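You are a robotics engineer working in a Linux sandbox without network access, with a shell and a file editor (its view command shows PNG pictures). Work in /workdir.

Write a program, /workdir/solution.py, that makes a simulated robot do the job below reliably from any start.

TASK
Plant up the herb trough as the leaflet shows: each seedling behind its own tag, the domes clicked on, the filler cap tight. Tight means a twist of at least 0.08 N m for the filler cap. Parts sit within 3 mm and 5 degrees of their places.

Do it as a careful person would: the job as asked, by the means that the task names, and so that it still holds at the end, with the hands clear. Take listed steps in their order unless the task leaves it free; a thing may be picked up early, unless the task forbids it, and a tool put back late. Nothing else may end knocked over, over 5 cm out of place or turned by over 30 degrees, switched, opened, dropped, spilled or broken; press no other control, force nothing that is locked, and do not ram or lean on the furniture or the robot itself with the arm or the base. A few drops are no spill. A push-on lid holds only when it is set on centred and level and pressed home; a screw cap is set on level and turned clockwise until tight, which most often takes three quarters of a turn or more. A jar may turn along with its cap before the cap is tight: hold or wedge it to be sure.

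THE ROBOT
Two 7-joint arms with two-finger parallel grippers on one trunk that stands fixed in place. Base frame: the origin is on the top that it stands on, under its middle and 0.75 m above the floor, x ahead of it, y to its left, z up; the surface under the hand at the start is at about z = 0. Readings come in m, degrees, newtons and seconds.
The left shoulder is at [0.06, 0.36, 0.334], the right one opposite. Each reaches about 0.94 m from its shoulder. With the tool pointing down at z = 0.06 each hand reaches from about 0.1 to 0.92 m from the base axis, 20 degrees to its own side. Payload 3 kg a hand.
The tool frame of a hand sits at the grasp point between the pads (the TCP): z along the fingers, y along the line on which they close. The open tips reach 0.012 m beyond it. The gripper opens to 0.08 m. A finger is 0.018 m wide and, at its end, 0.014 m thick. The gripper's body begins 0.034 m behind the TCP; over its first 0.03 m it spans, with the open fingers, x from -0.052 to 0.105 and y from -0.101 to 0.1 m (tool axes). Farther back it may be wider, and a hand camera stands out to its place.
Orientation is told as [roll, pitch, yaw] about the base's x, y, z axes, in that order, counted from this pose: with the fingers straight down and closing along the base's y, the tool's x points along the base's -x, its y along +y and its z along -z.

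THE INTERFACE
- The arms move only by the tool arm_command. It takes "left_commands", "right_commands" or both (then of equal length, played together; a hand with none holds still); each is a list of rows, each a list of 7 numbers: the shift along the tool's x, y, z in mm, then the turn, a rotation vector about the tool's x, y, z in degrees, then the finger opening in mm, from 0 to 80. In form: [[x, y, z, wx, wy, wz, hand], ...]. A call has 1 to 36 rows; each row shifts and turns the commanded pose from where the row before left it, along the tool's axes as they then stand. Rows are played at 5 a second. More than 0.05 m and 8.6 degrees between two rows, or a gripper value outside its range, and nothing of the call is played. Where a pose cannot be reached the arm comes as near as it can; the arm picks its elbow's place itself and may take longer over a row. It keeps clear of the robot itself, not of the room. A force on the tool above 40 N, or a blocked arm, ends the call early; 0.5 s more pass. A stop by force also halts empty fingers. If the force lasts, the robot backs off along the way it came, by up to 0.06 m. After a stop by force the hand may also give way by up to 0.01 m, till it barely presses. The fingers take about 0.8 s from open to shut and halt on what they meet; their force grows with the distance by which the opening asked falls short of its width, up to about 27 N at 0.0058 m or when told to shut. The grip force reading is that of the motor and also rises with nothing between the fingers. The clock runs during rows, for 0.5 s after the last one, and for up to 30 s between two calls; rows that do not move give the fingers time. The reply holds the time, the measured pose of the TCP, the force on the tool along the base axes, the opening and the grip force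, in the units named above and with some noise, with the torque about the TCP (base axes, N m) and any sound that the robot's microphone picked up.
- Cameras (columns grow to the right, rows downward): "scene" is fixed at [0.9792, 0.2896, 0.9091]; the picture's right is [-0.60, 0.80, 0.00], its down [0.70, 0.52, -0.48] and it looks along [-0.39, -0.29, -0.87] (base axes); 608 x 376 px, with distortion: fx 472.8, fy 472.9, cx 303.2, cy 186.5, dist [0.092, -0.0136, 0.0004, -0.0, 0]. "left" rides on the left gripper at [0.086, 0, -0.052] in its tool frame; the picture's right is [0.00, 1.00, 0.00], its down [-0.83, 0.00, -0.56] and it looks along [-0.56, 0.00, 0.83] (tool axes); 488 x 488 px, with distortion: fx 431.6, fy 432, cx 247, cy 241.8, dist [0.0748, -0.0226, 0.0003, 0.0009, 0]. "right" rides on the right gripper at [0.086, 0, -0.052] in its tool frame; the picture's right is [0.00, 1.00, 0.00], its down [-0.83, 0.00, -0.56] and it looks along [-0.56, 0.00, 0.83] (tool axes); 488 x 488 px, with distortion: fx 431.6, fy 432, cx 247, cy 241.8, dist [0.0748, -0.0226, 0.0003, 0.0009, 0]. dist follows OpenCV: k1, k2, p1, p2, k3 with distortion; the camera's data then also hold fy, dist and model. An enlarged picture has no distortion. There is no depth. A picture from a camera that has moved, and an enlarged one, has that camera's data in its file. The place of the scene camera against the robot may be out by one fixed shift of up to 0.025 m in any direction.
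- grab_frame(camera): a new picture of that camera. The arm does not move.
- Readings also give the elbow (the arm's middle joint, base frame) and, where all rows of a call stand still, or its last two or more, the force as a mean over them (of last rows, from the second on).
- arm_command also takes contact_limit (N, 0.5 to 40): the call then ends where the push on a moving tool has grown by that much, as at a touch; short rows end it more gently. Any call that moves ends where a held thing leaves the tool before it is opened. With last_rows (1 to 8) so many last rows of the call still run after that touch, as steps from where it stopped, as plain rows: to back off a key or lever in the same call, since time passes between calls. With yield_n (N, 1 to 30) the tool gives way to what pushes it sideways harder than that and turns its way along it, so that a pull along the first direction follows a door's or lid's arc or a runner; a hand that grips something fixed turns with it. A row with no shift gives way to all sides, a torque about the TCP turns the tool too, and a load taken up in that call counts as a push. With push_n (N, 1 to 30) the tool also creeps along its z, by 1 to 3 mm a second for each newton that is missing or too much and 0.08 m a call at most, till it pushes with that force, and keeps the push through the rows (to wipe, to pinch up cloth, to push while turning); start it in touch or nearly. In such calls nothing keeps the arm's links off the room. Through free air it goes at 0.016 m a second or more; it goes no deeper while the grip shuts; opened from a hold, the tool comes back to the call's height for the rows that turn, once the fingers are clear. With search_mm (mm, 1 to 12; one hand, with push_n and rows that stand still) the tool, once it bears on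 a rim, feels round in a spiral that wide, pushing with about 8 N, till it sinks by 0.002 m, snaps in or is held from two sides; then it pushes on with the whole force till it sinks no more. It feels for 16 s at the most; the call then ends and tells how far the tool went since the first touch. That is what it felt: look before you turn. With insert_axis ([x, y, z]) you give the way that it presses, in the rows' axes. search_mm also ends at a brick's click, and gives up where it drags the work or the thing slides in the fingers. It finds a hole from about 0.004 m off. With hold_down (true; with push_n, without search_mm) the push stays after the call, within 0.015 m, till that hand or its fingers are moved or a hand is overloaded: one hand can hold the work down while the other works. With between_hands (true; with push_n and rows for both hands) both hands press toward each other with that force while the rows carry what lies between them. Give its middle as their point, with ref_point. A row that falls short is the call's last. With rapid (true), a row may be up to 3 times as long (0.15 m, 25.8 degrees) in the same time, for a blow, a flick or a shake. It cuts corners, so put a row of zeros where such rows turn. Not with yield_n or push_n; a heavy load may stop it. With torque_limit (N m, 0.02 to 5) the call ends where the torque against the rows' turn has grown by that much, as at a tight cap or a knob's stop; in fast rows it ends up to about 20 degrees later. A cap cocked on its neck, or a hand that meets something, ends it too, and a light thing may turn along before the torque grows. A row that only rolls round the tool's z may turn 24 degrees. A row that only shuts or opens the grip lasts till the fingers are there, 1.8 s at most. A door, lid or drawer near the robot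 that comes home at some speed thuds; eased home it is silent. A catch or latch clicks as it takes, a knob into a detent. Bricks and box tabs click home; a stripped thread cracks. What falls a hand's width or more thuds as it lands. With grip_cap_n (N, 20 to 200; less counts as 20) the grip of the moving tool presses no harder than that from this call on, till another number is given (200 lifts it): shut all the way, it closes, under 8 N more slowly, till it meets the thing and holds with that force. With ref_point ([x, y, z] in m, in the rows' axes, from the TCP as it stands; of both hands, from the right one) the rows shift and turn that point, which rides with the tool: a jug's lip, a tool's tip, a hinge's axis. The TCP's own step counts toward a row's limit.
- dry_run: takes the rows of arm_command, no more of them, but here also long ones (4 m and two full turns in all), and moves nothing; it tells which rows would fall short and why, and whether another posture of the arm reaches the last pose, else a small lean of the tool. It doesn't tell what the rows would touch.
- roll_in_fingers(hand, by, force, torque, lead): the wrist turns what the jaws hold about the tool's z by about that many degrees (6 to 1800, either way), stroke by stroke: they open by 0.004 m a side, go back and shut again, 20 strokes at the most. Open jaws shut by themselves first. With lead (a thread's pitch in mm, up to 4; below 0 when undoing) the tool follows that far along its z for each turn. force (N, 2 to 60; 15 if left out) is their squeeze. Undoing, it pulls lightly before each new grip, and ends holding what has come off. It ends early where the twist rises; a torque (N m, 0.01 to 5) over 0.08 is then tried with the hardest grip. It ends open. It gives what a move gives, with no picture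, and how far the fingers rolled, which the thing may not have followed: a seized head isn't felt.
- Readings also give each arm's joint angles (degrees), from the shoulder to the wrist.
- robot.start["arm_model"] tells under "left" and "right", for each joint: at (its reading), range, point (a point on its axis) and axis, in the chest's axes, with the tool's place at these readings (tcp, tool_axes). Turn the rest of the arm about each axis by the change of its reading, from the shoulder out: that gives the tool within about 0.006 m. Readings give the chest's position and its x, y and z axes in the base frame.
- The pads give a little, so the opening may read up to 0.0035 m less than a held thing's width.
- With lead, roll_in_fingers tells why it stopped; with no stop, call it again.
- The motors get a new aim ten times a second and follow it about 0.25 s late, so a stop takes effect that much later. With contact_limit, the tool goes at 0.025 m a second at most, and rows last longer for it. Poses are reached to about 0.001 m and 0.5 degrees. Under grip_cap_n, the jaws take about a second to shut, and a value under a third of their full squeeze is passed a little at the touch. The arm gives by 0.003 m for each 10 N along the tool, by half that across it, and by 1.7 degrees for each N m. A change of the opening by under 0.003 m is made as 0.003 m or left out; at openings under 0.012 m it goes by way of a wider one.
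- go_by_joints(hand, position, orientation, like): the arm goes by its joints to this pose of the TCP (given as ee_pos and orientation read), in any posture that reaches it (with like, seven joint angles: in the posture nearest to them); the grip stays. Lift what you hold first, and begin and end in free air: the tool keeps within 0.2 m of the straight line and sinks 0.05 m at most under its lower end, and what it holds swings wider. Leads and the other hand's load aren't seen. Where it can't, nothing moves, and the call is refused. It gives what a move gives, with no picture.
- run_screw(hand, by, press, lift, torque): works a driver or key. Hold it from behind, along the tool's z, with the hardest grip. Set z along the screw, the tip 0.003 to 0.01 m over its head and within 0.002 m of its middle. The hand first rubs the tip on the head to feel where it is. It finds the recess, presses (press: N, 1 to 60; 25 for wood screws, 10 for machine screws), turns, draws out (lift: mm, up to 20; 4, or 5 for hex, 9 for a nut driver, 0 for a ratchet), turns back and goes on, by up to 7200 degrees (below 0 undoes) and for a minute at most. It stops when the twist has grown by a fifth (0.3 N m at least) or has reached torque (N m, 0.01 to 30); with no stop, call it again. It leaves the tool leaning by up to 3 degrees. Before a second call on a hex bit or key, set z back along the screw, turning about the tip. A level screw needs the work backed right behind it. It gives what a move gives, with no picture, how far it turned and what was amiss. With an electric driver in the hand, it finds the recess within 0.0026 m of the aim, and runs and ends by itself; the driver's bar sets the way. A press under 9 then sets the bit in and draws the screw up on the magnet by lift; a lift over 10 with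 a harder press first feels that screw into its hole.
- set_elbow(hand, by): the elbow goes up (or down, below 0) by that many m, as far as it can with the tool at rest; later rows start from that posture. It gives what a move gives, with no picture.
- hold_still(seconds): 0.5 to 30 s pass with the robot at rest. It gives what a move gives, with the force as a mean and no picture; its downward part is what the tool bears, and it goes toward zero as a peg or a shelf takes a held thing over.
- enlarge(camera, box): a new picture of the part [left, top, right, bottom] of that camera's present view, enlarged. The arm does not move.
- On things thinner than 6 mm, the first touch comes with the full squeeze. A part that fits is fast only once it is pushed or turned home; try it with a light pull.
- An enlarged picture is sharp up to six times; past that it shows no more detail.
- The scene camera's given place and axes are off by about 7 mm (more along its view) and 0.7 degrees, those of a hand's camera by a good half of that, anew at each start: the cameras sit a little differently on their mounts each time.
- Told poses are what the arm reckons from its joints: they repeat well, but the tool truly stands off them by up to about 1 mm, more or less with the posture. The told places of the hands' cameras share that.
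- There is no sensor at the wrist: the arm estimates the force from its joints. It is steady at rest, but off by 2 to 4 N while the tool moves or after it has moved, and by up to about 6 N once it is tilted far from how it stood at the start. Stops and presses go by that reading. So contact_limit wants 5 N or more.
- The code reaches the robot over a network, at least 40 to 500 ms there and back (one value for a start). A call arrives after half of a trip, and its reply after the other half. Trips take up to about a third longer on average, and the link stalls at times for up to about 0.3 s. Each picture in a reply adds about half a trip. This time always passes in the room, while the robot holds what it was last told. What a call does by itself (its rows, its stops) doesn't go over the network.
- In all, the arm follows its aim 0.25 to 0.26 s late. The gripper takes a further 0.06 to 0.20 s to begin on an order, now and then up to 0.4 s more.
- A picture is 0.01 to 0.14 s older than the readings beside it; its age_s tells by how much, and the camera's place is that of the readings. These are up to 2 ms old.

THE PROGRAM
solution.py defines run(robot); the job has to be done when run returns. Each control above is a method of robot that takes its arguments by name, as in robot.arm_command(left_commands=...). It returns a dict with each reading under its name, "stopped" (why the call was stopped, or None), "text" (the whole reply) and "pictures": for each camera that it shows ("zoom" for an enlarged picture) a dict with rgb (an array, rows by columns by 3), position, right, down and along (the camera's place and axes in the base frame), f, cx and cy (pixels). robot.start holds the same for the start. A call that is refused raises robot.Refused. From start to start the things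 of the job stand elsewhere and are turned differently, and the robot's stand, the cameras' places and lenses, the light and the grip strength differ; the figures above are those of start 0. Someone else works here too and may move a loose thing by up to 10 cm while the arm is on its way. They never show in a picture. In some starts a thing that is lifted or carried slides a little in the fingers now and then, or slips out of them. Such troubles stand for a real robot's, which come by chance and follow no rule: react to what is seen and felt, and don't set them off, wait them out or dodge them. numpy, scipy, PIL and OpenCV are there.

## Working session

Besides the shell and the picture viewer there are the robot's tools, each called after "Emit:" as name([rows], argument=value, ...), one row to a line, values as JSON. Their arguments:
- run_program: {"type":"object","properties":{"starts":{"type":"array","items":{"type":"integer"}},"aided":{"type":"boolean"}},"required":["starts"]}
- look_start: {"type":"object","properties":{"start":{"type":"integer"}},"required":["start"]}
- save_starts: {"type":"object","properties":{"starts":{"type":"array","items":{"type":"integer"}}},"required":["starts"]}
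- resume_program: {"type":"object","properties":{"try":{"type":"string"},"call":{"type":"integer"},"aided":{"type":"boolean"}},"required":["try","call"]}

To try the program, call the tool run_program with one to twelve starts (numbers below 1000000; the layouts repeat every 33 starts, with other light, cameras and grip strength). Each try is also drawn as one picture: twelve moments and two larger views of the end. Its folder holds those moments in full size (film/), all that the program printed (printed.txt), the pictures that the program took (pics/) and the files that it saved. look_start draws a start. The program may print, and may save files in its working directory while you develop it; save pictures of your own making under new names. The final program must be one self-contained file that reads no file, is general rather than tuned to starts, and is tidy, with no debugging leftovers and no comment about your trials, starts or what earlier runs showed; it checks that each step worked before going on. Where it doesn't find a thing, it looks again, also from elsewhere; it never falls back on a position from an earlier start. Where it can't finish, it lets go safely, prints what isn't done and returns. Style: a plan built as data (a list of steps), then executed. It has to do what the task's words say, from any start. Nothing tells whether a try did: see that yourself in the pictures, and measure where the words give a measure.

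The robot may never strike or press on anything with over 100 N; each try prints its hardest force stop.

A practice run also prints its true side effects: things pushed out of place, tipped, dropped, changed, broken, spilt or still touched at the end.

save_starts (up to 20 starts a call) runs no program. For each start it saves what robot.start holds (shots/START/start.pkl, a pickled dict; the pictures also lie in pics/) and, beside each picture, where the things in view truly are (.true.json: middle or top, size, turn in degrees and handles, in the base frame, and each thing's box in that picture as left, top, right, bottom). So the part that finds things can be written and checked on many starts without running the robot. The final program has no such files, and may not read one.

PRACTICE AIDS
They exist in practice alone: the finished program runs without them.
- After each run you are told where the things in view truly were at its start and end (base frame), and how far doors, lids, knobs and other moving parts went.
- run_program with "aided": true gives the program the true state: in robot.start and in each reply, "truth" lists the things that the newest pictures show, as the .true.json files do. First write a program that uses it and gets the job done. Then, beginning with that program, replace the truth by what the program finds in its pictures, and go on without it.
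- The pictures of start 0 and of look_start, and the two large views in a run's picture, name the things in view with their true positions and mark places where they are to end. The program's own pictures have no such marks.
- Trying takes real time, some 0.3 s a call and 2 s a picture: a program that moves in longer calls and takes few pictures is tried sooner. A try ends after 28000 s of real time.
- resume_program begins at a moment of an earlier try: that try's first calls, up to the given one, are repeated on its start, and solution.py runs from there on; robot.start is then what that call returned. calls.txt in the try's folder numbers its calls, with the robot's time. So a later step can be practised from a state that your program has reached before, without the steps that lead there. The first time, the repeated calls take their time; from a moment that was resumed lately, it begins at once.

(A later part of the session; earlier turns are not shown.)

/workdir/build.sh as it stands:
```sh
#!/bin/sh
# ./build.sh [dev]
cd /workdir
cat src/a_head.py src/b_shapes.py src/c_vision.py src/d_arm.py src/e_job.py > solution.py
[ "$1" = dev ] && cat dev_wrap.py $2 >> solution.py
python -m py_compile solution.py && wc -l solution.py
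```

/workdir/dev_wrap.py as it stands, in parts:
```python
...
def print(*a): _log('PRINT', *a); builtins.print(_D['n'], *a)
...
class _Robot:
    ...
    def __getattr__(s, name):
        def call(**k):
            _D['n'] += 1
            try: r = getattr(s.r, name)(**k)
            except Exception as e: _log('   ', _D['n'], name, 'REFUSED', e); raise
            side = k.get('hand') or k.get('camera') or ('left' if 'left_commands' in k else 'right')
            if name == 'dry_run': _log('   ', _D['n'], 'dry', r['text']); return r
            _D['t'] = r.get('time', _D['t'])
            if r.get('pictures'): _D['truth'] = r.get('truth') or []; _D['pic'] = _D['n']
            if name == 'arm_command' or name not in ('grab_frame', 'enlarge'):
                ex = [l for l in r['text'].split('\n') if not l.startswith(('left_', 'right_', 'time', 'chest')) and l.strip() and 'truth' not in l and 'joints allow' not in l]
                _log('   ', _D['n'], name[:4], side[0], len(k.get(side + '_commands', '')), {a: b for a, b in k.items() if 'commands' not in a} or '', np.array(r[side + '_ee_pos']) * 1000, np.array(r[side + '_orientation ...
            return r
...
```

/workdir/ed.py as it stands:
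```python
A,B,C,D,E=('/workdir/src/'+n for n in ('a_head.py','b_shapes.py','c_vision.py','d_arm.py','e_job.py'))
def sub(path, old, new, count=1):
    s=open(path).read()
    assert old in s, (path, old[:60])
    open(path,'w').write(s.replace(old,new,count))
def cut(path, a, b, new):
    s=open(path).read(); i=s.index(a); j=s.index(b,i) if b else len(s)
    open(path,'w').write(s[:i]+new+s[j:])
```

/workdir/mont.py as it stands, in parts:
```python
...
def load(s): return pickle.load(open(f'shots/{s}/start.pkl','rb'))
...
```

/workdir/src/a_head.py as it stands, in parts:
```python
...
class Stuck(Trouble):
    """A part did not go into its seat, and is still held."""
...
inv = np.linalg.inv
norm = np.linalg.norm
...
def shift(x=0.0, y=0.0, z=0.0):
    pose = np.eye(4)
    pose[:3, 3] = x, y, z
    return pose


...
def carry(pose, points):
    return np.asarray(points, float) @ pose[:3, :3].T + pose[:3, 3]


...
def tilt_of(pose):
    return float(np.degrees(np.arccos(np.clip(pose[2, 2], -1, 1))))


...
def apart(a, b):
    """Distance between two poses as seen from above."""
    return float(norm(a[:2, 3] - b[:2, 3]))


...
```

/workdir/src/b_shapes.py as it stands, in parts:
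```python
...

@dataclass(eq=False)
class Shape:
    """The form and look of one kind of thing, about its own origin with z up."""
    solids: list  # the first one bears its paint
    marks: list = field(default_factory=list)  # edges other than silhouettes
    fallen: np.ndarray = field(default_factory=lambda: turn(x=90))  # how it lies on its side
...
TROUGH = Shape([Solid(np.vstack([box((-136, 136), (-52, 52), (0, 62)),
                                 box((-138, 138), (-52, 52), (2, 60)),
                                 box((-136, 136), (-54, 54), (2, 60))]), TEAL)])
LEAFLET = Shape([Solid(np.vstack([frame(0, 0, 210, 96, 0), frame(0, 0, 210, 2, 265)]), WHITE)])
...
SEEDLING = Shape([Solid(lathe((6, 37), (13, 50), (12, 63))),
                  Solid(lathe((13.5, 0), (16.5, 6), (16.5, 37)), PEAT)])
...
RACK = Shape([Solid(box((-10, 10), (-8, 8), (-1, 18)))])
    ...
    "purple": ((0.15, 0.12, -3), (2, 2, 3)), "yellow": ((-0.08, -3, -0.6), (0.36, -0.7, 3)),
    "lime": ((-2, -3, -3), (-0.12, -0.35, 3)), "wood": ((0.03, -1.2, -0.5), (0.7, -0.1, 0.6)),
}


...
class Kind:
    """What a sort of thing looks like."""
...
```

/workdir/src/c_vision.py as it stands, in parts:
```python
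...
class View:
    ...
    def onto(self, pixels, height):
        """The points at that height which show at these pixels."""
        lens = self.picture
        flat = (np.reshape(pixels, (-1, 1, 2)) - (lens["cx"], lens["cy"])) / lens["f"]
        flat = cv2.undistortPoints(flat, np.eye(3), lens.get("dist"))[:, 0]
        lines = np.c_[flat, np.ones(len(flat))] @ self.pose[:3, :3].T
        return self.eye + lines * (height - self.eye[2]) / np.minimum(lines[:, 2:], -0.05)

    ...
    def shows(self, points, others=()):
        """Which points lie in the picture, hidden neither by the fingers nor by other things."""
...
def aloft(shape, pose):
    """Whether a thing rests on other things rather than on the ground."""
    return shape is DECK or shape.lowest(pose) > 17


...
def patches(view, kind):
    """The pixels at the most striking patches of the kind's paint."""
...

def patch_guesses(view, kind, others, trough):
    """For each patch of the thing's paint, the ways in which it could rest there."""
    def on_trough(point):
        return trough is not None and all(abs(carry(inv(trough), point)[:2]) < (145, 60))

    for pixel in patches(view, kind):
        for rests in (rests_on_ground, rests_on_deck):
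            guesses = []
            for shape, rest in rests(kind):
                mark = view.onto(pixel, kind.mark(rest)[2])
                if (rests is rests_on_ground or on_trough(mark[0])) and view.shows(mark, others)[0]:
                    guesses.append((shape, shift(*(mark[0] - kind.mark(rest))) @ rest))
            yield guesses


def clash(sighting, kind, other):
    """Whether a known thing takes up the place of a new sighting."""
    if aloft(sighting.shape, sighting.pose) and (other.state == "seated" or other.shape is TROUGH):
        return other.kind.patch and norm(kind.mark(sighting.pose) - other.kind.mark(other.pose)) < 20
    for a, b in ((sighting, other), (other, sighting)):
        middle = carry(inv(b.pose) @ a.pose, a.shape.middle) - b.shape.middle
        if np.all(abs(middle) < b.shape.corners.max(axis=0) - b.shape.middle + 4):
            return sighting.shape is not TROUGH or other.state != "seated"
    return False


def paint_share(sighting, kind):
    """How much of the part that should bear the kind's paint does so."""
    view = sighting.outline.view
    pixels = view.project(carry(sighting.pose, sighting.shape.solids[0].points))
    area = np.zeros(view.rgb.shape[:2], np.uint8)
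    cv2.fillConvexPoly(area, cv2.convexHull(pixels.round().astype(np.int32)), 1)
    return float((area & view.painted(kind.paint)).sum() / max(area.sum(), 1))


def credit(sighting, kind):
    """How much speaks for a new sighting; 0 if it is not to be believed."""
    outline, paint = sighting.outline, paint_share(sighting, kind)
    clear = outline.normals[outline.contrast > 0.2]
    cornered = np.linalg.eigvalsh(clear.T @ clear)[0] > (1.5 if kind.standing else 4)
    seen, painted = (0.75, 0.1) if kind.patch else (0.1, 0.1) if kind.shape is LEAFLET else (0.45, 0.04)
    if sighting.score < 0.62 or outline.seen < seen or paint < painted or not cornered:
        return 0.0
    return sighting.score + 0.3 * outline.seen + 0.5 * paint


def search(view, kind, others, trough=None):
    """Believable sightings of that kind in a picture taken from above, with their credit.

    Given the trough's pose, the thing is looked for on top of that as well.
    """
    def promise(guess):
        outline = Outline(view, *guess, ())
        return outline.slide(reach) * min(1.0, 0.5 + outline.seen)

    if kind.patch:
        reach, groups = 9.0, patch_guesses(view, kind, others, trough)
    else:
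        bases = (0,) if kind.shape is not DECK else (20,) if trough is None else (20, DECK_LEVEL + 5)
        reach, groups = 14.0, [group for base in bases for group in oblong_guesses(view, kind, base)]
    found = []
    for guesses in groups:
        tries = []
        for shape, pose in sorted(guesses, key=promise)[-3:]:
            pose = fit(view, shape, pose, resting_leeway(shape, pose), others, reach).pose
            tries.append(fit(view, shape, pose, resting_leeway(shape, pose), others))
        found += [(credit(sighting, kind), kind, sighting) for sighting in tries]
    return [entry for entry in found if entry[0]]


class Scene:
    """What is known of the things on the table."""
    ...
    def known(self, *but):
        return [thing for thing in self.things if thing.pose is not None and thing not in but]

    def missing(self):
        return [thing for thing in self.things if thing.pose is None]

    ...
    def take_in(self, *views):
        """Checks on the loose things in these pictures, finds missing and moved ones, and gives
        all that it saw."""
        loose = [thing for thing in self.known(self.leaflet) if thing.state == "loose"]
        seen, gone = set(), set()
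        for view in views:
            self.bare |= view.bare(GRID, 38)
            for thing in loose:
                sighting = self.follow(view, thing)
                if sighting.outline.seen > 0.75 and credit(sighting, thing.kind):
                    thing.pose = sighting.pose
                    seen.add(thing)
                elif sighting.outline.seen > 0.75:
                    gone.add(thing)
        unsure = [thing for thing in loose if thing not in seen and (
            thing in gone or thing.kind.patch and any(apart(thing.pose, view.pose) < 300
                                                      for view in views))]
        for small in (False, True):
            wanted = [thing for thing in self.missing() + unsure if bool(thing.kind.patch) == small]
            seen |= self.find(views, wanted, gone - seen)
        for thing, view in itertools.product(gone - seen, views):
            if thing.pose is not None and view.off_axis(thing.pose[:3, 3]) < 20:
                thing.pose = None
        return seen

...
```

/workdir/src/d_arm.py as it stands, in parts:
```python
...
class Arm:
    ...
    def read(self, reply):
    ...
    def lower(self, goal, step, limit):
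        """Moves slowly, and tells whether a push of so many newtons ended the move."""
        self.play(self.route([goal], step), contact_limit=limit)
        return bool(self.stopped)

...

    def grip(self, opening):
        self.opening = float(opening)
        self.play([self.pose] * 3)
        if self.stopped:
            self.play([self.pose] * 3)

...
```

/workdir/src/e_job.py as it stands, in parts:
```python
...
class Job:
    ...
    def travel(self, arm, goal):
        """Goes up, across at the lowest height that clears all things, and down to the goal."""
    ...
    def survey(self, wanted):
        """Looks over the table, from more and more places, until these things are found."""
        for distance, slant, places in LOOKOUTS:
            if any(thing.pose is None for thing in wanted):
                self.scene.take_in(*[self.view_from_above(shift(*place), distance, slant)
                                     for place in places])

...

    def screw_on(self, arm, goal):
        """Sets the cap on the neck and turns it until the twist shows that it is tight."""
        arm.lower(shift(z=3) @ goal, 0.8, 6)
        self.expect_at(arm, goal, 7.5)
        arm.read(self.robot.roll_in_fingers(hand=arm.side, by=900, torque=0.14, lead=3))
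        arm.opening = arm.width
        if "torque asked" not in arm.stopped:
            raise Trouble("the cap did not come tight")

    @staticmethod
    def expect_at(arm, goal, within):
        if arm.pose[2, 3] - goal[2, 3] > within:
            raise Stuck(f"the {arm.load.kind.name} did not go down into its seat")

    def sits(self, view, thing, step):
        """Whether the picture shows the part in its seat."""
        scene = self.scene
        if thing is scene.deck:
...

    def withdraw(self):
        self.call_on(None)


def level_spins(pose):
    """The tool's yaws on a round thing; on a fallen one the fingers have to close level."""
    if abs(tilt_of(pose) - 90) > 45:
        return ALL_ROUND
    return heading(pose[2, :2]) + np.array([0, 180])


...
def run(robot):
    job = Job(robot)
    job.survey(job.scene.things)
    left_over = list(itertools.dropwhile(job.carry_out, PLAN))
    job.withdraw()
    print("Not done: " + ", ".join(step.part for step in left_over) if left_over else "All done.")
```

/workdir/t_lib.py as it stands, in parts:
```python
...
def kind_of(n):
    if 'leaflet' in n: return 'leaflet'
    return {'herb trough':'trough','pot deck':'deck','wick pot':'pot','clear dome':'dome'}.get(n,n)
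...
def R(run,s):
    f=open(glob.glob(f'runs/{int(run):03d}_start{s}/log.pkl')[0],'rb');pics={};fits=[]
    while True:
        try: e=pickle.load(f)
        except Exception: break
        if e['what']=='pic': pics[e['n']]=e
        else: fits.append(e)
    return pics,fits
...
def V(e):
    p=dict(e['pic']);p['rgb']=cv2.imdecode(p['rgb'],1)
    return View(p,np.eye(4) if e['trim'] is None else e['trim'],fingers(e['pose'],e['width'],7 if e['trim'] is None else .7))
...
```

```bash
cd /workdir && cat > e1.py <<'EOF'
from ed import *
sub(B,'''"wood": ((0.03, -1.2, -0.5), (0.7, -0.1, 0.6)),
''','''"wood": ((0.03, -1.2, -0.5), (0.7, -0.1, 0.6)),
    "peat": ((0.04, -0.3, -3), (0.35, 0.04, -0.35)),
''')
sub(B,''']}


@dataclass(eq=False)
class Thing:''',''']}
PLUG = Kind("plug", SEEDLING, "peat", 18, 18)  # shows better than the leaves of a fallen seedling


@dataclass(eq=False)
class Thing:''')
cut(C,'def patch_guesses(','def paint_share(','''def patch_guesses(view, kind, others, trough):
    """For each patch of the thing's paint, the ways in which it could rest there."""
    def possible(shape, pose):
        if aloft(shape, pose):
            return trough is not None and all(abs(carry(inv(trough), kind.mark(pose))[:2]) < (145, 60))
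        return shape is not kind.standing or all(apart(pose, rack.pose) < 15 for rack in racks)

    racks = [other for other in others if other.shape is RACK and other.kind is kind]
    for pixel in patches(view, kind):
        for rests in (rests_on_ground, rests_on_deck):
            guesses = []
            for shape, rest in rests(kind):
                mark = view.onto(pixel, kind.mark(rest)[2])
                pose = shift(*(mark[0] - kind.mark(rest))) @ rest
                if possible(shape, pose) and view.shows(mark, others)[0]:
                    guesses.append((shape, pose))
            yield guesses


def clash(sighting, kind, other):
    """Whether a known thing takes up the place of a new sighting."""
    if other.shape is RACK and other.kind is kind:
        return False
    if aloft(sighting.shape, sighting.pose) and (other.state == "seated" or other.shape is TROUGH):
        return other.kind.patch and norm(kind.mark(sighting.pose) - other.kind.mark(other.pose)) < 20
    for a, b in ((sighting, other), (other, sighting)):
        middle = carry(inv(b.pose) @ a.pose, a.shape.middle) - b.shape.middle
        if np.all(abs(middle) < b.shape.corners.max(axis=0) - b.shape.middle + 4):
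            return sighting.shape is not TROUGH or other.state != "seated"
    return False


''')
cut(C,'def credit(','def search(','''def credit(sighting, kind):
    """How much speaks for a new sighting; 0 if it is not to be believed."""
    outline, paint = sighting.outline, paint_share(sighting, kind)
    clear = outline.normals[outline.contrast > 0.2]
    cornered = np.linalg.eigvalsh(clear.T @ clear)[0] > (1.5 if kind.standing else 4)
    if not kind.patch:
        seen, painted = (0.1, 0.1) if kind.shape is LEAFLET else (0.45, 0.04)
    else:
        seen = 0.55 if sighting.score > 0.9 else 0.75
        painted = 0.01 if kind.shape is SEEDLING and tilt_of(sighting.pose) > 45 else 0.1
    if sighting.score < 0.62 or outline.seen < seen or paint < painted or not cornered:
        return 0.0
    return sighting.score + 0.3 * outline.seen + 0.5 * np.sqrt(paint)


''')
sub(C,'''        reach, groups = 9.0, patch_guesses(view, kind, others, trough)
''','''        reach, groups = 9.0, list(patch_guesses(view, kind, others, trough))
        if kind.shape is SEEDLING and trough is not None:
            groups += patch_guesses(view, PLUG, others, trough)
''')
sub(C,'''                if sighting.outline.seen > 0.75 and credit(sighting, thing.kind):''','''                if (thing.kind.patch or sighting.outline.seen > 0.75) and credit(sighting, thing.kind):''')
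cut(E,'    def screw_on(','    @staticmethod','''    def screw_on(self, arm, goal):
        """Sets the cap on the neck and turns it until the twist shows that it is tight."""
        arm.lower(shift(z=3) @ goal, 0.8, 6)
        self.expect_at(arm, goal, 7.5)
        turned = 0.0
        for _ in range(3):
            turned += arm.roll(by=900, torque=0.14, lead=3)
            if "torque asked" in arm.stopped and turned > 240:
                return
        if turned <= 240:
            arm.roll(by=-360, lead=-3)
        arm.grip(0)
        raise Stuck("the cap did not run down its thread")

''')
sub(D,'''    def grip(self, opening):''','''    def roll(self, **options):
        """Turns what is held in the fingers, and gives the angle."""
        reply = self.robot.roll_in_fingers(hand=self.side, **options)
        self.read(reply)
        self.opening = min(self.width, 80.0)
        return reply["fingers rolled"]

    def grip(self, opening):''')
cut(E,'    def withdraw(self):','def level_spins','''    def withdraw(self):
        for arm in self.arms:
            with suppress(*self.troubles):
                self.travel(arm, arm.rest)


''')
sub(E,'''    job.survey(job.scene.things)
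''','''    with suppress(*job.troubles):
        job.survey(job.scene.things)
''')
EOF
python e1.py && cat > t_sv.py <<'EOF'
from t_lib import *
import sys
from multiprocessing import Pool
def one(a):
    run,s=a;pics,_=R(run,s);ns=sorted(pics)[:5];sc=Scene();t0=time.time()
    sc.take_in(*[V(pics[n]) for n in ns]);tr=[t for n in ns for t in pics[n]['truth']];bad=[]
    for t in sc.known():
        if t is sc.leaflet: continue
        c=carry(t.pose,t.kind.shape.middle);q=[norm((c-np.array(x['centre'])*1000)[:2]) for x in tr if kind_of(x['name'])==t.kind.name]
        if min(q,default=99)>16: bad.append((t.kind.name,round(min(q,default=99))))
    return f'{run}/{s} {time.time()-t0:.0f}s missing {[t.kind.name for t in sc.missing()]} bad {bad}'
cv2.setNumThreads(1)
with Pool(2) as p:
    for r in p.imap(one,[(25,s) for s in (0,2,4,7,10,11,12,13,14,15,18,19)]+[(22,s) for s in (8,9,21,22)]): print(r)
EOF
OMP_NUM_THREADS=1 OPENBLAS_NUM_THREADS=1 python t_sv.py; grep -n "fingers rolled" -r runs/*/calls.txt | head -2; python - <<'EOF'
import pickle
print([k for k in pickle.load(open('/workdir/shots/0/start.pkl','rb'))])
EOF
```

```text
25/0 38s missing ['pot', 'dome'] bad []
25/2 41s missing ['pot'] bad []
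25/4 47s missing [] bad []
25/7 38s missing [] bad []
25/10 43s missing ['pot'] bad []
25/11 40s missing ['pot'] bad []
25/12 41s missing [] bad []
25/13 34s missing [] bad []
25/14 41s missing ['pot'] bad []
25/15 42s missing [] bad []
25/18 40s missing [] bad []
25/19 39s missing [] bad []
22/8 39s missing [] bad []
22/9 40s missing [] bad []
22/21 39s missing [] bad []
22/22 37s missing [] bad []
['stopped', 'text', 'time', 'left_ee_pos', 'left_orientation', 'left_contact_force', 'left_moment', 'left_grip_width', 'left_grip_force', 'left_joint angles', 'left_elbow', 'right_ee_pos', 'right_orientation', 'right_contact_force', 'right_moment', 'right_grip_width', 'right_grip_force', 'right_joint angles', 'right_elbow', 'chest position', 'chest axes', 'pictures', 'arm_model']
```

```bash
cd /workdir && cat > e1.py <<'EOF'
from ed import *
cut(E,'''        turned = 0.0
''','    @staticmethod','''        turned = arm.roll(by=900, torque=0.14, lead=3)
        if "torque asked" not in arm.stopped:
            turned += arm.roll(by=900, torque=0.14, lead=3)
        if "torque asked" not in arm.stopped or turned < 240:
            arm.roll(by=-900, lead=-3)
            arm.grip(0)
            raise Stuck("the cap did not run down its thread and come tight")

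''')
sub('dev_wrap.py','''            _D['t'] = r.get('time', _D['t'])
''','''            _D['t'] = r.get('time', _D['t'])
            if name == 'roll_in_fingers' and 'fingers rolled' not in r: print('NOKEY', list(r)); r['fingers rolled'] = 500
''')
EOF
python e1.py && ./build.sh dev
```

```text
1782 solution.py
```

Emit:
run_program(starts=[0,3,4,5,9,11,12,13,14,18,22,28], aided=true)

```text
start 0: the program ran to its end; ended at 833 s after 403 calls; force stops 0; side effects: none; picture: runs/032_start0/film.png
truly, at the start (base frame, m): herb trough middle [0.539, -0.067, 0.031], turned 71.0 degrees; pot deck middle [0.489, -0.516, 0.023], turned -174.0 degrees; wick pot middle [0.653, -0.286, 0.032], turned -9.0 degrees; basil seedling middle [0.562, 0.247, 0.036], turned 86.0 degrees; basil tag middle [0.648, 0.326, 0.025], turned 86.0 degrees; wick pot middle [0.522, -0.346, 0.032], turned 83.0 degrees; chive seedling middle [0.568, 0.332, 0.038], turned 86.0 degrees; chive tag middle [0.636, 0.156, 0.025], turned 86.0 degrees; red kale seedling middle [0.556, 0.162, 0.035], turned 86.0 degrees; red kale tag middle [0.642, 0.241, 0.025], turned 86.0 degrees; filler cap middle [0.53, -0.277, 0.013], turned 83.0 degrees; clear dome middle [0.44, 0.157, 0.034], turned 160.0 degrees; clear dome middle [0.467, 0.254, 0.047], turned 86.0 degrees; clear dome middle [0.474, 0.339, 0.047], turned 86.0 degrees; parts tray middle [0.552, 0.248, 0.012], turned 86.0 degrees; parts tray middle [0.517, -0.382, 0.007], turned 83.0 degrees
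truly, at the end (base frame, m): herb trough middle [0.539, -0.067, 0.031], turned 71.0 degrees; pot deck middle [0.54, -0.067, 0.067], turned 71.0 degrees; wick pot middle [0.503, -0.149, 0.048], turned -28.0 degrees; basil seedling middle [0.503, -0.148, 0.079], turned 11.0 degrees; basil tag middle [0.547, -0.165, 0.07], turned 71.0 degrees; wick pot middle [0.525, -0.083, 0.048], turned 153.0 degrees; chive seedling middle [0.526, -0.083, 0.081], turned 118.0 degrees; chive tag middle [0.57, -0.098, 0.07], turned 71.0 degrees; wick pot middle [0.548, -0.017, 0.048], turned 126.0 degrees; red kale seedling middle [0.548, -0.018, 0.078], turned 19.0 degrees; red kale tag middle [0.593, -0.032, 0.07], turned 71.0 degrees; filler cap middle [0.568, 0.038, 0.069], turned -72.0 degrees; clear dome middle [0.548, -0.017, 0.105], turned -112.0 degrees; clear dome middle [0.503, -0.149, 0.105], turned 69.0 degrees; clear dome middle [0.525, -0.083, 0.105], turned 0.0 degrees; orange walking shorts middle [0.31, 0.623, 0.028], its own corners (two of the hem, then the upper outer ends) [[0.274, 0.648, 0.001], [0.276, 0.554, 0.001], [0.261, 0.542, 0.044], [0.247, 0.669, 0.011]], the middle of its top edge [0.295, 0.541, 0.051], 22% lying open
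403 All done.

start 3: the program ran to its end; ended at 819 s after 376 calls; force stops 0; side effects: none; picture: runs/032_start3/film.png
truly, at the start (base frame, m): herb trough middle [0.456, -0.047, 0.031], turned 84.0 degrees; pot deck middle [0.484, -0.424, 0.025], turned -177.0 degrees; wick pot middle [0.574, -0.235, 0.032], turned 152.0 degrees; basil seedling middle [0.523, 0.258, 0.036], turned 82.0 degrees; basil tag middle [0.615, 0.331, 0.025], turned 82.0 degrees; wick pot middle [0.478, -0.318, 0.032], turned 93.0 degrees; chive seedling middle [0.536, 0.343, 0.038], turned 82.0 degrees; chive tag middle [0.59, 0.163, 0.025], turned 82.0 degrees; wick pot middle [0.384, -0.311, 0.032], turned -94.0 degrees; red kale seedling middle [0.511, 0.174, 0.035], turned 82.0 degrees; red kale tag middle [0.602, 0.247, 0.025], turned 82.0 degrees; filler cap middle [0.459, -0.249, 0.013], turned 128.0 degrees; clear dome middle [0.417, 0.188, 0.047], turned 82.0 degrees; clear dome middle [0.429, 0.272, 0.047], turned 82.0 degrees; clear dome middle [0.442, 0.356, 0.047], turned 82.0 degrees; parts tray middle [0.513, 0.26, 0.012], turned 82.0 degrees
truly, at the end (base frame, m): herb trough middle [0.456, -0.047, 0.031], turned 84.0 degrees; pot deck middle [0.457, -0.047, 0.067], turned 84.0 degrees; wick pot middle [0.438, -0.136, 0.048], turned 135.0 degrees; basil seedling middle [0.438, -0.136, 0.079], turned 40.0 degrees; basil tag middle [0.485, -0.14, 0.07], turned 84.0 degrees; wick pot middle [0.447, -0.066, 0.048], turned 152.0 degrees; chive seedling middle [0.448, -0.066, 0.081], turned 138.0 degrees; chive tag middle [0.493, -0.071, 0.07], turned 85.0 degrees; wick pot middle [0.454, 0.004, 0.048], turned 13.0 degrees; red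 kale seedling middle [0.455, 0.005, 0.078], turned 41.0 degrees; red kale tag middle [0.5, -0.002, 0.07], turned 85.0 degrees; filler cap middle [0.46, 0.061, 0.069], turned -31.0 degrees; clear dome middle [0.438, -0.136, 0.105], turned 61.0 degrees; clear dome middle [0.447, -0.066, 0.105], turned -11.0 degrees; clear dome middle [0.454, 0.004, 0.105], turned 4.0 degrees; folded shorts middle [0.519, 0.672, 0.024], turned 89.0 degrees
376 All done.

start 4: the program ran to its end; ended at 975 s after 437 calls; force stops 0; side effects: none; picture: runs/032_start4/film.png
truly, at the start (base frame, m): herb trough middle [0.514, -0.045, 0.031], turned 88.0 degrees; pot deck middle [0.514, -0.406, 0.025], turned 178.0 degrees; wick pot middle [0.667, -0.04, 0.027], turned -71.0 degrees; basil seedling middle [0.531, 0.282, 0.036], turned 88.0 degrees; basil tag middle [0.614, 0.365, 0.025], turned 88.0 degrees; wick pot middle [0.517, -0.3, 0.032], turned 88.0 degrees; chive seedling middle [0.534, 0.367, 0.038], turned 88.0 degrees; chive tag middle [0.609, 0.195, 0.025], turned 88.0 degrees; wick pot middle [0.402, -0.295, 0.032], turned -42.0 degrees; red kale seedling middle [0.529, 0.197, 0.035], turned 88.0 degrees; red kale tag middle [0.611, 0.28, 0.025], turned 88.0 degrees; filler cap middle [0.52, -0.231, 0.013], turned 88.0 degrees; clear dome middle [0.43, 0.18, 0.034], turned -78.0 degrees; clear dome middle [0.436, 0.285, 0.047], turned 88.0 degrees; clear dome middle [0.439, 0.37, 0.047], turned 88.0 degrees; parts tray middle [0.521, 0.283, 0.012], turned 88.0 degrees
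truly, at the end (base frame, m): herb trough middle [0.514, -0.045, 0.031], turned 88.0 degrees; pot deck middle [0.513, -0.045, 0.067], turned 88.0 degrees; wick pot middle [0.501, -0.135, 0.048], turned -50.0 degrees; basil seedling middle [0.501, -0.134, 0.079], turned 48.0 degrees; basil tag middle [0.548, -0.137, 0.07], turned 88.0 degrees; wick pot middle [0.503, -0.065, 0.048], turned 112.0 degrees; chive seedling middle [0.504, -0.065, 0.081], turned 139.0 degrees; chive tag middle [0.55, -0.066, 0.07], turned 88.0 degrees; wick pot middle [0.506, 0.005, 0.048], turned 15.0 degrees; red kale seedling middle [0.505, 0.005, 0.078], turned 20.0 degrees; red kale tag middle [0.553, 0.003, 0.07], turned 88.0 degrees; filler cap middle [0.508, 0.063, 0.069], turned -79.0 degrees; clear dome middle [0.506, 0.005, 0.105], turned -45.0 degrees; clear dome middle [0.501, -0.135, 0.105], turned -17.0 degrees; clear dome middle [0.503, -0.065, 0.105], turned -7.0 degrees; orange walking shorts middle [0.272, 0.651, 0.028], its own corners (two of the hem, then the upper outer ends) [[0.236, 0.676, 0.001], [0.241, 0.581, 0.001], [0.226, 0.569, 0.044], [0.208, 0.696, 0.011]], the middle of its top edge [0.261, 0.569, 0.051], 22% lying open
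382 dome: the dome did not go down into its seat
389 dome: the dome did not go down into its seat
396 dome: the dome did not go down into its seat
437 All done.

start 5: the program ran to its end; ended at 947 s after 412 calls; force stops 0; side effects: none; picture: runs/032_start5/film.png
truly, at the start (base frame, m): herb trough middle [0.551, -0.099, 0.031], turned 73.0 degrees; pot deck middle [0.459, -0.488, 0.025], turned -15.0 degrees; wick pot middle [0.663, -0.43, 0.032], turned 74.0 degrees; basil seedling middle [0.562, 0.221, 0.036], turned 99.0 degrees; basil tag middle [0.628, 0.318, 0.025], turned 99.0 degrees; wick pot middle [0.556, -0.371, 0.032], turned 88.0 degrees; chive seedling middle [0.549, 0.305, 0.038], turned 99.0 degrees; chive tag middle [0.655, 0.15, 0.025], turned 99.0 degrees; wick pot middle [0.469, -0.347, 0.032], turned 127.0 degrees; red kale seedling middle [0.576, 0.137, 0.035], turned 99.0 degrees; red kale tag middle [0.641, 0.234, 0.025], turned 99.0 degrees; filler cap middle [0.559, -0.302, 0.013], turned 88.0 degrees; clear dome middle [0.482, 0.122, 0.047], turned 99.0 degrees; clear dome middle [0.469, 0.206, 0.047], turned 99.0 degrees; clear dome middle [0.474, 0.301, 0.034], turned -18.0 degrees; parts tray middle [0.552, 0.22, 0.012], turned 99.0 degrees
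truly, at the end (base frame, m): herb trough middle [0.55, -0.098, 0.031], turned 73.0 degrees; pot deck middle [0.55, -0.099, 0.067], turned 73.0 degrees; wick pot middle [0.557, -0.049, 0.048], turned 134.0 degrees; basil seedling middle [0.515, -0.183, 0.079], turned -69.0 degrees; basil tag middle [0.559, -0.197, 0.07], turned 72.0 degrees; wick pot middle [0.535, -0.115, 0.048], turned 94.0 degrees; chive seedling middle [0.536, -0.115, 0.081], turned -41.0 degrees; chive tag middle [0.58, -0.13, 0.07], turned 72.0 degrees; wick pot middle [0.516, -0.183, 0.048], turned 168.0 degrees; red kale seedling middle [0.557, -0.049, 0.078], turned 27.0 degrees; red kale tag middle [0.601, -0.063, 0.07], turned 72.0 degrees; filler cap middle [0.574, 0.007, 0.069], turned -85.0 degrees; clear dome middle [0.516, -0.183, 0.105], turned 73.0 degrees; clear dome middle [0.535, -0.115, 0.105], turned 72.0 degrees; clear dome middle [0.557, -0.049, 0.105], turned 148.0 degrees; orange walking shorts middle [0.27, 0.572, 0.028], its own corners (two of the hem, then the upper outer ends) [[0.233, 0.595, 0.001], [0.242, 0.501, 0.001], [0.228, 0.487, 0.044], [0.204, 0.614, 0.011]], the middle of its top edge [0.262, 0.489, 0.051], 22% lying open
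412 All done.

start 9: the program ran to its end; ended at 991 s after 411 calls; force stops 0; side effects: none; picture: runs/032_start9/film.png
truly, at the start (base frame, m): herb trough middle [0.514, -0.024, 0.031], turned 96.0 degrees; pot deck middle [0.57, -0.474, 0.021], turned 2.0 degrees; wick pot middle [0.482, -0.378, 0.032], turned -89.0 degrees; basil seedling middle [0.52, 0.309, 0.036], turned 97.0 degrees; basil tag middle [0.59, 0.403, 0.025], turned 97.0 degrees; wick pot middle [0.522, -0.294, 0.032], turned 93.0 degrees; chive seedling middle [0.529, 0.384, 0.038], turned -114.0 degrees; chive tag middle [0.61, 0.234, 0.025], turned 97.0 degrees; wick pot middle [0.404, -0.301, 0.032], turned 76.0 degrees; red kale seedling middle [0.53, 0.224, 0.035], turned 97.0 degrees; red kale tag middle [0.6, 0.318, 0.025], turned 97.0 degrees; filler cap middle [0.519, -0.225, 0.013], turned 93.0 degrees; clear dome middle [0.436, 0.213, 0.047], turned 97.0 degrees; clear dome middle [0.426, 0.298, 0.047], turned 97.0 degrees; clear dome middle [0.403, 0.369, 0.033], turned -129.0 degrees; folded shorts middle [0.509, 0.696, 0.024], turned 92.0 degrees
truly, at the end (base frame, m): herb trough middle [0.515, -0.024, 0.031], turned 96.0 degrees; pot deck middle [0.515, -0.025, 0.067], turned 96.0 degrees; wick pot middle [0.501, 0.023, 0.048], turned -27.0 degrees; basil seedling middle [0.516, -0.115, 0.079], turned 105.0 degrees; basil tag middle [0.563, -0.11, 0.07], turned 96.0 degrees; wick pot middle [0.516, -0.115, 0.048], turned 126.0 degrees; chive seedling middle [0.509, -0.045, 0.081], turned 176.0 degrees; chive tag middle [0.555, -0.041, 0.07], turned 97.0 degrees; wick pot middle [0.508, -0.045, 0.048], turned 149.0 degrees; red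 kale seedling middle [0.501, 0.023, 0.078], turned 163.0 degrees; red kale tag middle [0.547, 0.029, 0.07], turned 96.0 degrees; filler cap middle [0.495, 0.082, 0.069], turned -64.0 degrees; clear dome middle [0.516, -0.115, 0.105], turned 92.0 degrees; clear dome middle [0.508, -0.045, 0.105], turned 14.0 degrees; clear dome middle [0.501, 0.023, 0.105], turned -145.0 degrees; folded shorts middle [0.509, 0.696, 0.024], turned 92.0 degrees
340 dome: stopped in row 11 (left hand): the held thing left the tool; the commanded pose is now the measured one
411 All done.

start 11: the program ran to its end; ended at 1145 s after 522 calls; force stops 0; side effects: none; picture: runs/032_start11/film.png
truly, at the start (base frame, m): herb trough middle [0.514, -0.075, 0.031], turned 81.0 degrees; pot deck middle [0.516, -0.453, 0.025], turned 169.0 degrees; wick pot middle [0.663, -0.336, 0.032], turned -56.0 degrees; basil seedling middle [0.595, 0.239, 0.036], turned 74.0 degrees; basil tag middle [0.695, 0.298, 0.025], turned 74.0 degrees; wick pot middle [0.535, -0.348, 0.032], turned 79.0 degrees; chive seedling middle [0.618, 0.32, 0.038], turned 74.0 degrees; chive tag middle [0.649, 0.135, 0.025], turned 74.0 degrees; wick pot middle [0.653, -0.086, 0.027], turned 12.0 degrees; red kale seedling middle [0.572, 0.157, 0.035], turned 74.0 degrees; red kale tag middle [0.672, 0.217, 0.025], turned 74.0 degrees; filler cap middle [0.548, -0.281, 0.013], turned 79.0 degrees; clear dome middle [0.473, 0.165, 0.034], turned -80.0 degrees; clear dome middle [0.504, 0.265, 0.047], turned 74.0 degrees; clear dome middle [0.527, 0.346, 0.047], turned 74.0 degrees; parts tray middle [0.529, -0.384, 0.007], turned 79.0 degrees
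truly, at the end (base frame, m): herb trough middle [0.514, -0.075, 0.031], turned 81.0 degrees; pot deck middle [0.513, -0.074, 0.067], turned 81.0 degrees; wick pot middle [0.514, -0.024, 0.048], turned 10.0 degrees; basil seedling middle [0.49, -0.162, 0.079], turned 12.0 degrees; basil tag middle [0.536, -0.17, 0.07], turned 81.0 degrees; wick pot middle [0.502, -0.093, 0.048], turned 101.0 degrees; chive seedling middle [0.502, -0.094, 0.081], turned 128.0 degrees; chive tag middle [0.548, -0.1, 0.07], turned 81.0 degrees; wick pot middle [0.491, -0.162, 0.048], turned 31.0 degrees; red kale seedling middle [0.514, -0.024, 0.078], turned 7.0 degrees; red kale tag middle [0.559, -0.032, 0.07], turned 81.0 degrees; filler cap middle [0.523, 0.033, 0.069], turned -111.0 degrees; clear dome middle [0.514, -0.024, 0.105], turned 112.0 degrees; clear dome middle [0.491, -0.162, 0.105], turned 83.0 degrees; clear dome middle [0.502, -0.093, 0.105], turned 46.0 degrees; orange walking shorts middle [0.353, 0.628, 0.028], its own corners (two of the hem, then the upper outer ends) [[0.318, 0.656, 0.001], [0.315, 0.561, 0.001], [0.3, 0.55, 0.044], [0.292, 0.678, 0.011]], the middle of its top edge [0.334, 0.547, 0.051], 22% lying open
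43 deck: stopped in row 3 (right hand): the held thing left the tool; the commanded pose is now the measured one
370 dome: the dome did not go down into its seat
377 dome: the dome did not go down into its seat
384 dome: the dome did not go down into its seat
419 dome: the dome did not go down into its seat
428 dome: the dome did not go down into its seat
434 dome: the dome did not go down into its seat
522 All done.

start 12: the program ran to its end; ended at 874 s after 394 calls; force stops 0; side effects: none; picture: runs/032_start12/film.png
truly, at the start (base frame, m): herb trough middle [0.503, -0.052, 0.031], turned 80.0 degrees; pot deck middle [0.407, -0.454, 0.025], turned -179.0 degrees; wick pot middle [0.581, -0.338, 0.032], turned 84.0 degrees; basil seedling middle [0.536, 0.293, 0.036], turned 83.0 degrees; basil tag middle [0.626, 0.367, 0.025], turned 83.0 degrees; wick pot middle [0.492, -0.329, 0.032], turned 84.0 degrees; chive seedling middle [0.562, 0.373, 0.038], turned 173.0 degrees; chive tag middle [0.605, 0.199, 0.025], turned 83.0 degrees; wick pot middle [0.641, -0.13, 0.027], turned 162.0 degrees; red kale seedling middle [0.526, 0.208, 0.035], turned 83.0 degrees; red kale tag middle [0.615, 0.283, 0.025], turned 83.0 degrees; filler cap middle [0.499, -0.26, 0.013], turned 84.0 degrees; clear dome middle [0.431, 0.22, 0.047], turned 83.0 degrees; clear dome middle [0.442, 0.304, 0.047], turned 83.0 degrees; clear dome middle [0.452, 0.389, 0.047], turned 83.0 degrees; parts tray middle [0.526, 0.294, 0.012], turned 83.0 degrees
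truly, at the end (base frame, m): herb trough middle [0.503, -0.054, 0.031], turned 80.0 degrees; pot deck middle [0.503, -0.054, 0.067], turned 80.0 degrees; wick pot middle [0.503, -0.003, 0.048], turned 144.0 degrees; basil seedling middle [0.478, -0.142, 0.079], turned 9.0 degrees; basil tag middle [0.525, -0.149, 0.07], turned 80.0 degrees; wick pot middle [0.491, -0.072, 0.048], turned 132.0 degrees; chive seedling middle [0.491, -0.072, 0.081], turned -129.0 degrees; chive tag middle [0.537, -0.08, 0.07], turned 80.0 degrees; wick pot middle [0.478, -0.141, 0.048], turned -179.0 degrees; red kale seedling middle [0.504, -0.004, 0.078], turned 176.0 degrees; red kale tag middle [0.55, -0.012, 0.07], turned 80.0 degrees; filler cap middle [0.515, 0.054, 0.069], turned -95.0 degrees; clear dome middle [0.478, -0.141, 0.105], turned 85.0 degrees; clear dome middle [0.491, -0.072, 0.105], turned -17.0 degrees; clear dome middle [0.503, -0.003, 0.105], turned 10.0 degrees; orange walking shorts middle [0.303, 0.646, 0.028], its own corners (two of the hem, then the upper outer ends) [[0.268, 0.673, 0.001], [0.267, 0.578, 0.001], [0.252, 0.567, 0.044], [0.242, 0.695, 0.011]], the middle of its top edge [0.286, 0.564, 0.051], 22% lying open
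394 All done.

start 13: the program ran to its end; ended at 807 s after 401 calls; force stops 0; side effects: none; picture: runs/032_start13/film.png
truly, at the start (base frame, m): herb trough middle [0.551, -0.233, 0.031], turned 99.0 degrees; pot deck middle [0.54, -0.651, 0.025], turned -179.0 degrees; wick pot middle [0.665, -0.444, 0.032], turned 135.0 degrees; basil seedling middle [0.563, 0.082, 0.036], turned 88.0 degrees; basil tag middle [0.647, 0.163, 0.025], turned 88.0 degrees; wick pot middle [0.554, -0.509, 0.032], turned 88.0 degrees; chive seedling middle [0.567, 0.167, 0.038], turned 88.0 degrees; chive tag middle [0.639, -0.006, 0.025], turned 88.0 degrees; wick pot middle [0.438, -0.478, 0.032], turned 129.0 degrees; red kale seedling middle [0.559, -0.003, 0.035], turned 88.0 degrees; red kale tag middle [0.643, 0.078, 0.025], turned 88.0 degrees; filler cap middle [0.556, -0.44, 0.013], turned 88.0 degrees; clear dome middle [0.464, 0.001, 0.047], turned 88.0 degrees; clear dome middle [0.468, 0.086, 0.047], turned 88.0 degrees; clear dome middle [0.472, 0.171, 0.047], turned 88.0 degrees; parts tray middle [0.553, 0.082, 0.012], turned 88.0 degrees
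truly, at the end (base frame, m): herb trough middle [0.552, -0.233, 0.031], turned 99.0 degrees; pot deck middle [0.552, -0.232, 0.067], turned 99.0 degrees; wick pot middle [0.559, -0.322, 0.048], turned -157.0 degrees; basil seedling middle [0.559, -0.323, 0.079], turned 16.0 degrees; basil tag middle [0.604, -0.315, 0.07], turned 100.0 degrees; wick pot middle [0.536, -0.185, 0.048], turned 128.0 degrees; chive seedling middle [0.547, -0.253, 0.081], turned -26.0 degrees; chive tag middle [0.592, -0.246, 0.07], turned 100.0 degrees; wick pot middle [0.547, -0.253, 0.048], turned 165.0 degrees; red kale seedling middle [0.536, -0.185, 0.078], turned 17.0 degrees; red kale tag middle [0.582, -0.176, 0.07], turned 100.0 degrees; filler cap middle [0.527, -0.127, 0.069], turned -71.0 degrees; clear dome middle [0.559, -0.322, 0.105], turned 63.0 degrees; clear dome middle [0.547, -0.253, 0.105], turned 70.0 degrees; clear dome middle [0.536, -0.185, 0.105], turned 95.0 degrees; orange walking shorts middle [0.291, 0.445, 0.028], its own corners (two of the hem, then the upper outer ends) [[0.254, 0.469, 0.001], [0.259, 0.375, 0.001], [0.245, 0.362, 0.044], [0.227, 0.49, 0.011]], the middle of its top edge [0.279, 0.362, 0.051], 22% lying open
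95 pot: stopped in row 13 (right hand): the held thing left the tool; the commanded pose is now the measured one
401 All done.

start 14: the program ran to its end; ended at 964 s after 418 calls; force stops 1, the hardest at 40 N; side effects: none; picture: runs/032_start14/film.png
truly, at the start (base frame, m): herb trough middle [0.508, -0.121, 0.031], turned 86.0 degrees; pot deck middle [0.516, -0.547, 0.025], turned -23.0 degrees; wick pot middle [0.649, -0.244, 0.027], turned 12.0 degrees; basil seedling middle [0.572, 0.188, 0.036], turned 89.0 degrees; basil tag middle [0.654, 0.271, 0.025], turned 89.0 degrees; wick pot middle [0.492, -0.404, 0.032], turned 83.0 degrees; chive seedling middle [0.574, 0.273, 0.038], turned 89.0 degrees; chive tag middle [0.65, 0.101, 0.025], turned 89.0 degrees; wick pot middle [0.403, -0.393, 0.032], turned 83.0 degrees; red kale seedling middle [0.57, 0.103, 0.035], turned 89.0 degrees; red kale tag middle [0.652, 0.186, 0.025], turned 89.0 degrees; filler cap middle [0.5, -0.335, 0.013], turned 83.0 degrees; clear dome middle [0.475, 0.105, 0.047], turned 89.0 degrees; clear dome middle [0.477, 0.19, 0.047], turned 89.0 degrees; clear dome middle [0.47, 0.295, 0.034], turned 46.0 degrees; parts tray middle [0.562, 0.188, 0.012], turned 89.0 degrees
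truly, at the end (base frame, m): herb trough middle [0.508, -0.121, 0.031], turned 86.0 degrees; pot deck middle [0.507, -0.121, 0.067], turned 86.0 degrees; wick pot middle [0.492, -0.211, 0.048], turned 24.0 degrees; basil seedling middle [0.493, -0.211, 0.079], turned -84.0 degrees; basil tag middle [0.539, -0.214, 0.07], turned 87.0 degrees; wick pot middle [0.498, -0.141, 0.048], turned 142.0 degrees; chive seedling middle [0.498, -0.141, 0.081], turned 18.0 degrees; chive tag middle [0.544, -0.143, 0.07], turned 86.0 degrees; wick pot middle [0.501, -0.071, 0.048], turned 149.0 degrees; red kale seedling middle [0.501, -0.071, 0.078], turned 35.0 degrees; red kale tag middle [0.548, -0.073, 0.07], turned 86.0 degrees; filler cap middle [0.506, -0.013, 0.069], turned -76.0 degrees; clear dome middle [0.492, -0.211, 0.105], turned 36.0 degrees; clear dome middle [0.498, -0.141, 0.105], turned 83.0 degrees; clear dome middle [0.501, -0.071, 0.105], turned -143.0 degrees; orange walking shorts middle [0.306, 0.566, 0.028], its own corners (two of the hem, then the upper outer ends) [[0.272, 0.592, 0.001], [0.271, 0.498, 0.001], [0.256, 0.486, 0.044], [0.245, 0.614, 0.011]], the middle of its top edge [0.29, 0.484, 0.051], 22% lying open
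325 dome: the dome did not go down into its seat
345 dome: the dome is not where it was
418 All done.

start 18: the program ran to its end; ended at 865 s after 392 calls; force stops 0; side effects: none; picture: runs/032_start18/film.png
truly, at the start (base frame, m): herb trough middle [0.518, -0.046, 0.031], turned 85.0 degrees; pot deck middle [0.49, -0.428, 0.025], turned 173.0 degrees; wick pot middle [0.64, -0.077, 0.027], turned -20.0 degrees; basil seedling middle [0.563, 0.25, 0.036], turned 81.0 degrees; basil tag middle [0.655, 0.322, 0.025], turned 81.0 degrees; wick pot middle [0.502, -0.322, 0.032], turned 83.0 degrees; chive seedling middle [0.576, 0.334, 0.038], turned 81.0 degrees; chive tag middle [0.629, 0.154, 0.025], turned 81.0 degrees; wick pot middle [0.294, -0.393, 0.027], turned -83.0 degrees; red kale seedling middle [0.55, 0.166, 0.035], turned 81.0 degrees; red kale tag middle [0.642, 0.238, 0.025], turned 81.0 degrees; filler cap middle [0.51, -0.254, 0.013], turned 83.0 degrees; clear dome middle [0.435, 0.189, 0.034], turned 124.0 degrees; clear dome middle [0.469, 0.264, 0.047], turned 81.0 degrees; clear dome middle [0.483, 0.348, 0.047], turned 81.0 degrees; parts tray middle [0.553, 0.251, 0.012], turned 81.0 degrees
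truly, at the end (base frame, m): herb trough middle [0.518, -0.046, 0.031], turned 85.0 degrees; pot deck middle [0.517, -0.046, 0.067], turned 85.0 degrees; wick pot middle [0.501, -0.134, 0.048], turned 11.0 degrees; basil seedling middle [0.5, -0.134, 0.079], turned 30.0 degrees; basil tag middle [0.547, -0.139, 0.07], turned 85.0 degrees; wick pot middle [0.508, -0.065, 0.048], turned 123.0 degrees; chive seedling middle [0.508, -0.064, 0.081], turned 148.0 degrees; chive tag middle [0.553, -0.07, 0.07], turned 85.0 degrees; wick pot middle [0.514, 0.005, 0.048], turned -153.0 degrees; red kale seedling middle [0.514, 0.005, 0.078], turned 72.0 degrees; red kale tag middle [0.56, 0.0, 0.07], turned 85.0 degrees; filler cap middle [0.52, 0.062, 0.069], turned -77.0 degrees; clear dome middle [0.514, 0.005, 0.105], turned 175.0 degrees; clear dome middle [0.501, -0.134, 0.105], turned 122.0 degrees; clear dome middle [0.508, -0.065, 0.105], turned 72.0 degrees; orange walking shorts middle [0.327, 0.646, 0.028], its own corners (two of the hem, then the upper outer ends) [[0.292, 0.673, 0.001], [0.29, 0.579, 0.001], [0.274, 0.567, 0.044], [0.266, 0.695, 0.011]], the middle of its top edge [0.308, 0.564, 0.051], 22% lying open
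392 All done.

start 22: the program ran to its end; ended at 1066 s after 422 calls; force stops 0; side effects: none; picture: runs/032_start22/film.png
truly, at the start (base frame, m): herb trough middle [0.525, -0.154, 0.031], turned 91.0 degrees; pot deck middle [0.409, -0.526, 0.025], turned -3.0 degrees; wick pot middle [0.638, -0.408, 0.032], turned 32.0 degrees; basil seedling middle [0.564, 0.151, 0.036], turned 91.0 degrees; basil tag middle [0.642, 0.238, 0.025], turned 91.0 degrees; wick pot middle [0.518, -0.436, 0.032], turned 84.0 degrees; chive seedling middle [0.549, 0.25, 0.038], turned 105.0 degrees; chive tag middle [0.646, 0.068, 0.025], turned 91.0 degrees; red kale seedling middle [0.566, 0.066, 0.035], turned 91.0 degrees; red kale tag middle [0.644, 0.153, 0.025], turned 91.0 degrees; filler cap middle [0.532, -0.359, 0.013], turned -117.0 degrees; clear dome middle [0.477, 0.051, 0.034], turned 166.0 degrees; clear dome middle [0.469, 0.149, 0.047], turned 91.0 degrees; clear dome middle [0.474, 0.251, 0.034], turned -9.0 degrees; parts tray middle [0.554, 0.151, 0.012], turned 91.0 degrees; folded shorts middle [0.569, 0.563, 0.024], turned 88.0 degrees
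truly, at the end (base frame, m): herb trough middle [0.525, -0.154, 0.031], turned 91.0 degrees; pot deck middle [0.524, -0.155, 0.067], turned 91.0 degrees; wick pot middle [0.516, -0.175, 0.048], turned 50.0 degrees; basil seedling middle [0.516, -0.245, 0.079], turned 99.0 degrees; basil tag middle [0.564, -0.244, 0.07], turned 90.0 degrees; wick pot middle [0.515, -0.105, 0.048], turned 127.0 degrees; chive seedling middle [0.516, -0.175, 0.081], turned 71.0 degrees; chive tag middle [0.563, -0.174, 0.07], turned 91.0 degrees; wick pot middle [0.517, -0.245, 0.048], turned -56.0 degrees; red kale seedling middle [0.515, -0.106, 0.078], turned 143.0 degrees; red kale tag middle [0.562, -0.104, 0.07], turned 90.0 degrees; filler cap middle [0.514, -0.047, 0.069], turned 63.0 degrees; clear dome middle [0.516, -0.175, 0.105], turned -93.0 degrees; clear dome middle [0.517, -0.245, 0.105], turned 151.0 degrees; clear dome middle [0.515, -0.105, 0.105], turned 175.0 degrees; orange walking shorts middle [0.293, 0.542, 0.028], its own corners (two of the hem, then the upper outer ends) [[0.257, 0.567, 0.001], [0.26, 0.473, 0.001], [0.245, 0.46, 0.044], [0.23, 0.588, 0.011]], the middle of its top edge [0.279, 0.459, 0.051], 22% lying open
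188 chive seedling: the hand met something on its way to the chive seedling
422 All done.

start 28: the program ran to its end; ended at 953 s after 484 calls; force stops 0; side effects: none; picture: runs/032_start28/film.png
truly, at the start (base frame, m): herb trough middle [0.539, -0.024, 0.031], turned 86.0 degrees; pot deck middle [0.618, -0.435, 0.025], turned 179.0 degrees; wick pot middle [0.667, -0.125, 0.027], turned -63.0 degrees; basil seedling middle [0.527, 0.311, 0.036], turned 91.0 degrees; basil tag middle [0.605, 0.398, 0.025], turned 91.0 degrees; wick pot middle [0.56, -0.292, 0.032], turned 92.0 degrees; chive seedling middle [0.525, 0.396, 0.038], turned 91.0 degrees; chive tag middle [0.609, 0.228, 0.025], turned 91.0 degrees; wick pot middle [0.471, -0.295, 0.032], turned 92.0 degrees; red kale seedling middle [0.529, 0.226, 0.035], turned 91.0 degrees; red kale tag middle [0.607, 0.313, 0.025], turned 91.0 degrees; filler cap middle [0.558, -0.223, 0.013], turned 92.0 degrees; clear dome middle [0.416, 0.224, 0.034], turned 64.0 degrees; clear dome middle [0.432, 0.309, 0.047], turned 91.0 degrees; clear dome middle [0.418, 0.384, 0.034], turned -115.0 degrees; parts tray middle [0.517, 0.311, 0.012], turned 91.0 degrees
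truly, at the end (base frame, m): herb trough middle [0.539, -0.024, 0.031], turned 86.0 degrees; pot deck middle [0.54, -0.023, 0.067], turned 86.0 degrees; wick pot middle [0.527, -0.112, 0.048], turned -34.0 degrees; basil seedling middle [0.527, -0.112, 0.079], turned 20.0 degrees; basil tag middle [0.572, -0.116, 0.07], turned 88.0 degrees; wick pot middle [0.53, -0.043, 0.048], turned 113.0 degrees; chive seedling middle [0.531, -0.042, 0.081], turned 132.0 degrees; chive tag middle [0.577, -0.046, 0.07], turned 87.0 degrees; wick pot middle [0.535, 0.027, 0.048], turned 148.0 degrees; red kale seedling middle [0.535, 0.027, 0.078], turned 21.0 degrees; red kale tag middle [0.581, 0.024, 0.07], turned 87.0 degrees; filler cap middle [0.539, 0.085, 0.069], turned -80.0 degrees; clear dome middle [0.53, -0.043, 0.105], turned -53.0 degrees; clear dome middle [0.527, -0.112, 0.105], turned 142.0 degrees; clear dome middle [0.535, 0.027, 0.105], turned -139.0 degrees; orange walking shorts middle [0.249, 0.653, 0.028], its own corners (two of the hem, then the upper outer ends) [[0.212, 0.676, 0.001], [0.221, 0.582, 0.001], [0.207, 0.569, 0.044], [0.183, 0.695, 0.011]], the middle of its top edge [0.241, 0.57, 0.051], 22% lying open
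366 dome: the dome did not go down into its seat
377 dome: the dome did not go down into its seat
386 dome: the dome did not go down into its seat
406 dome: the dome is not where it was
484 All done.
```

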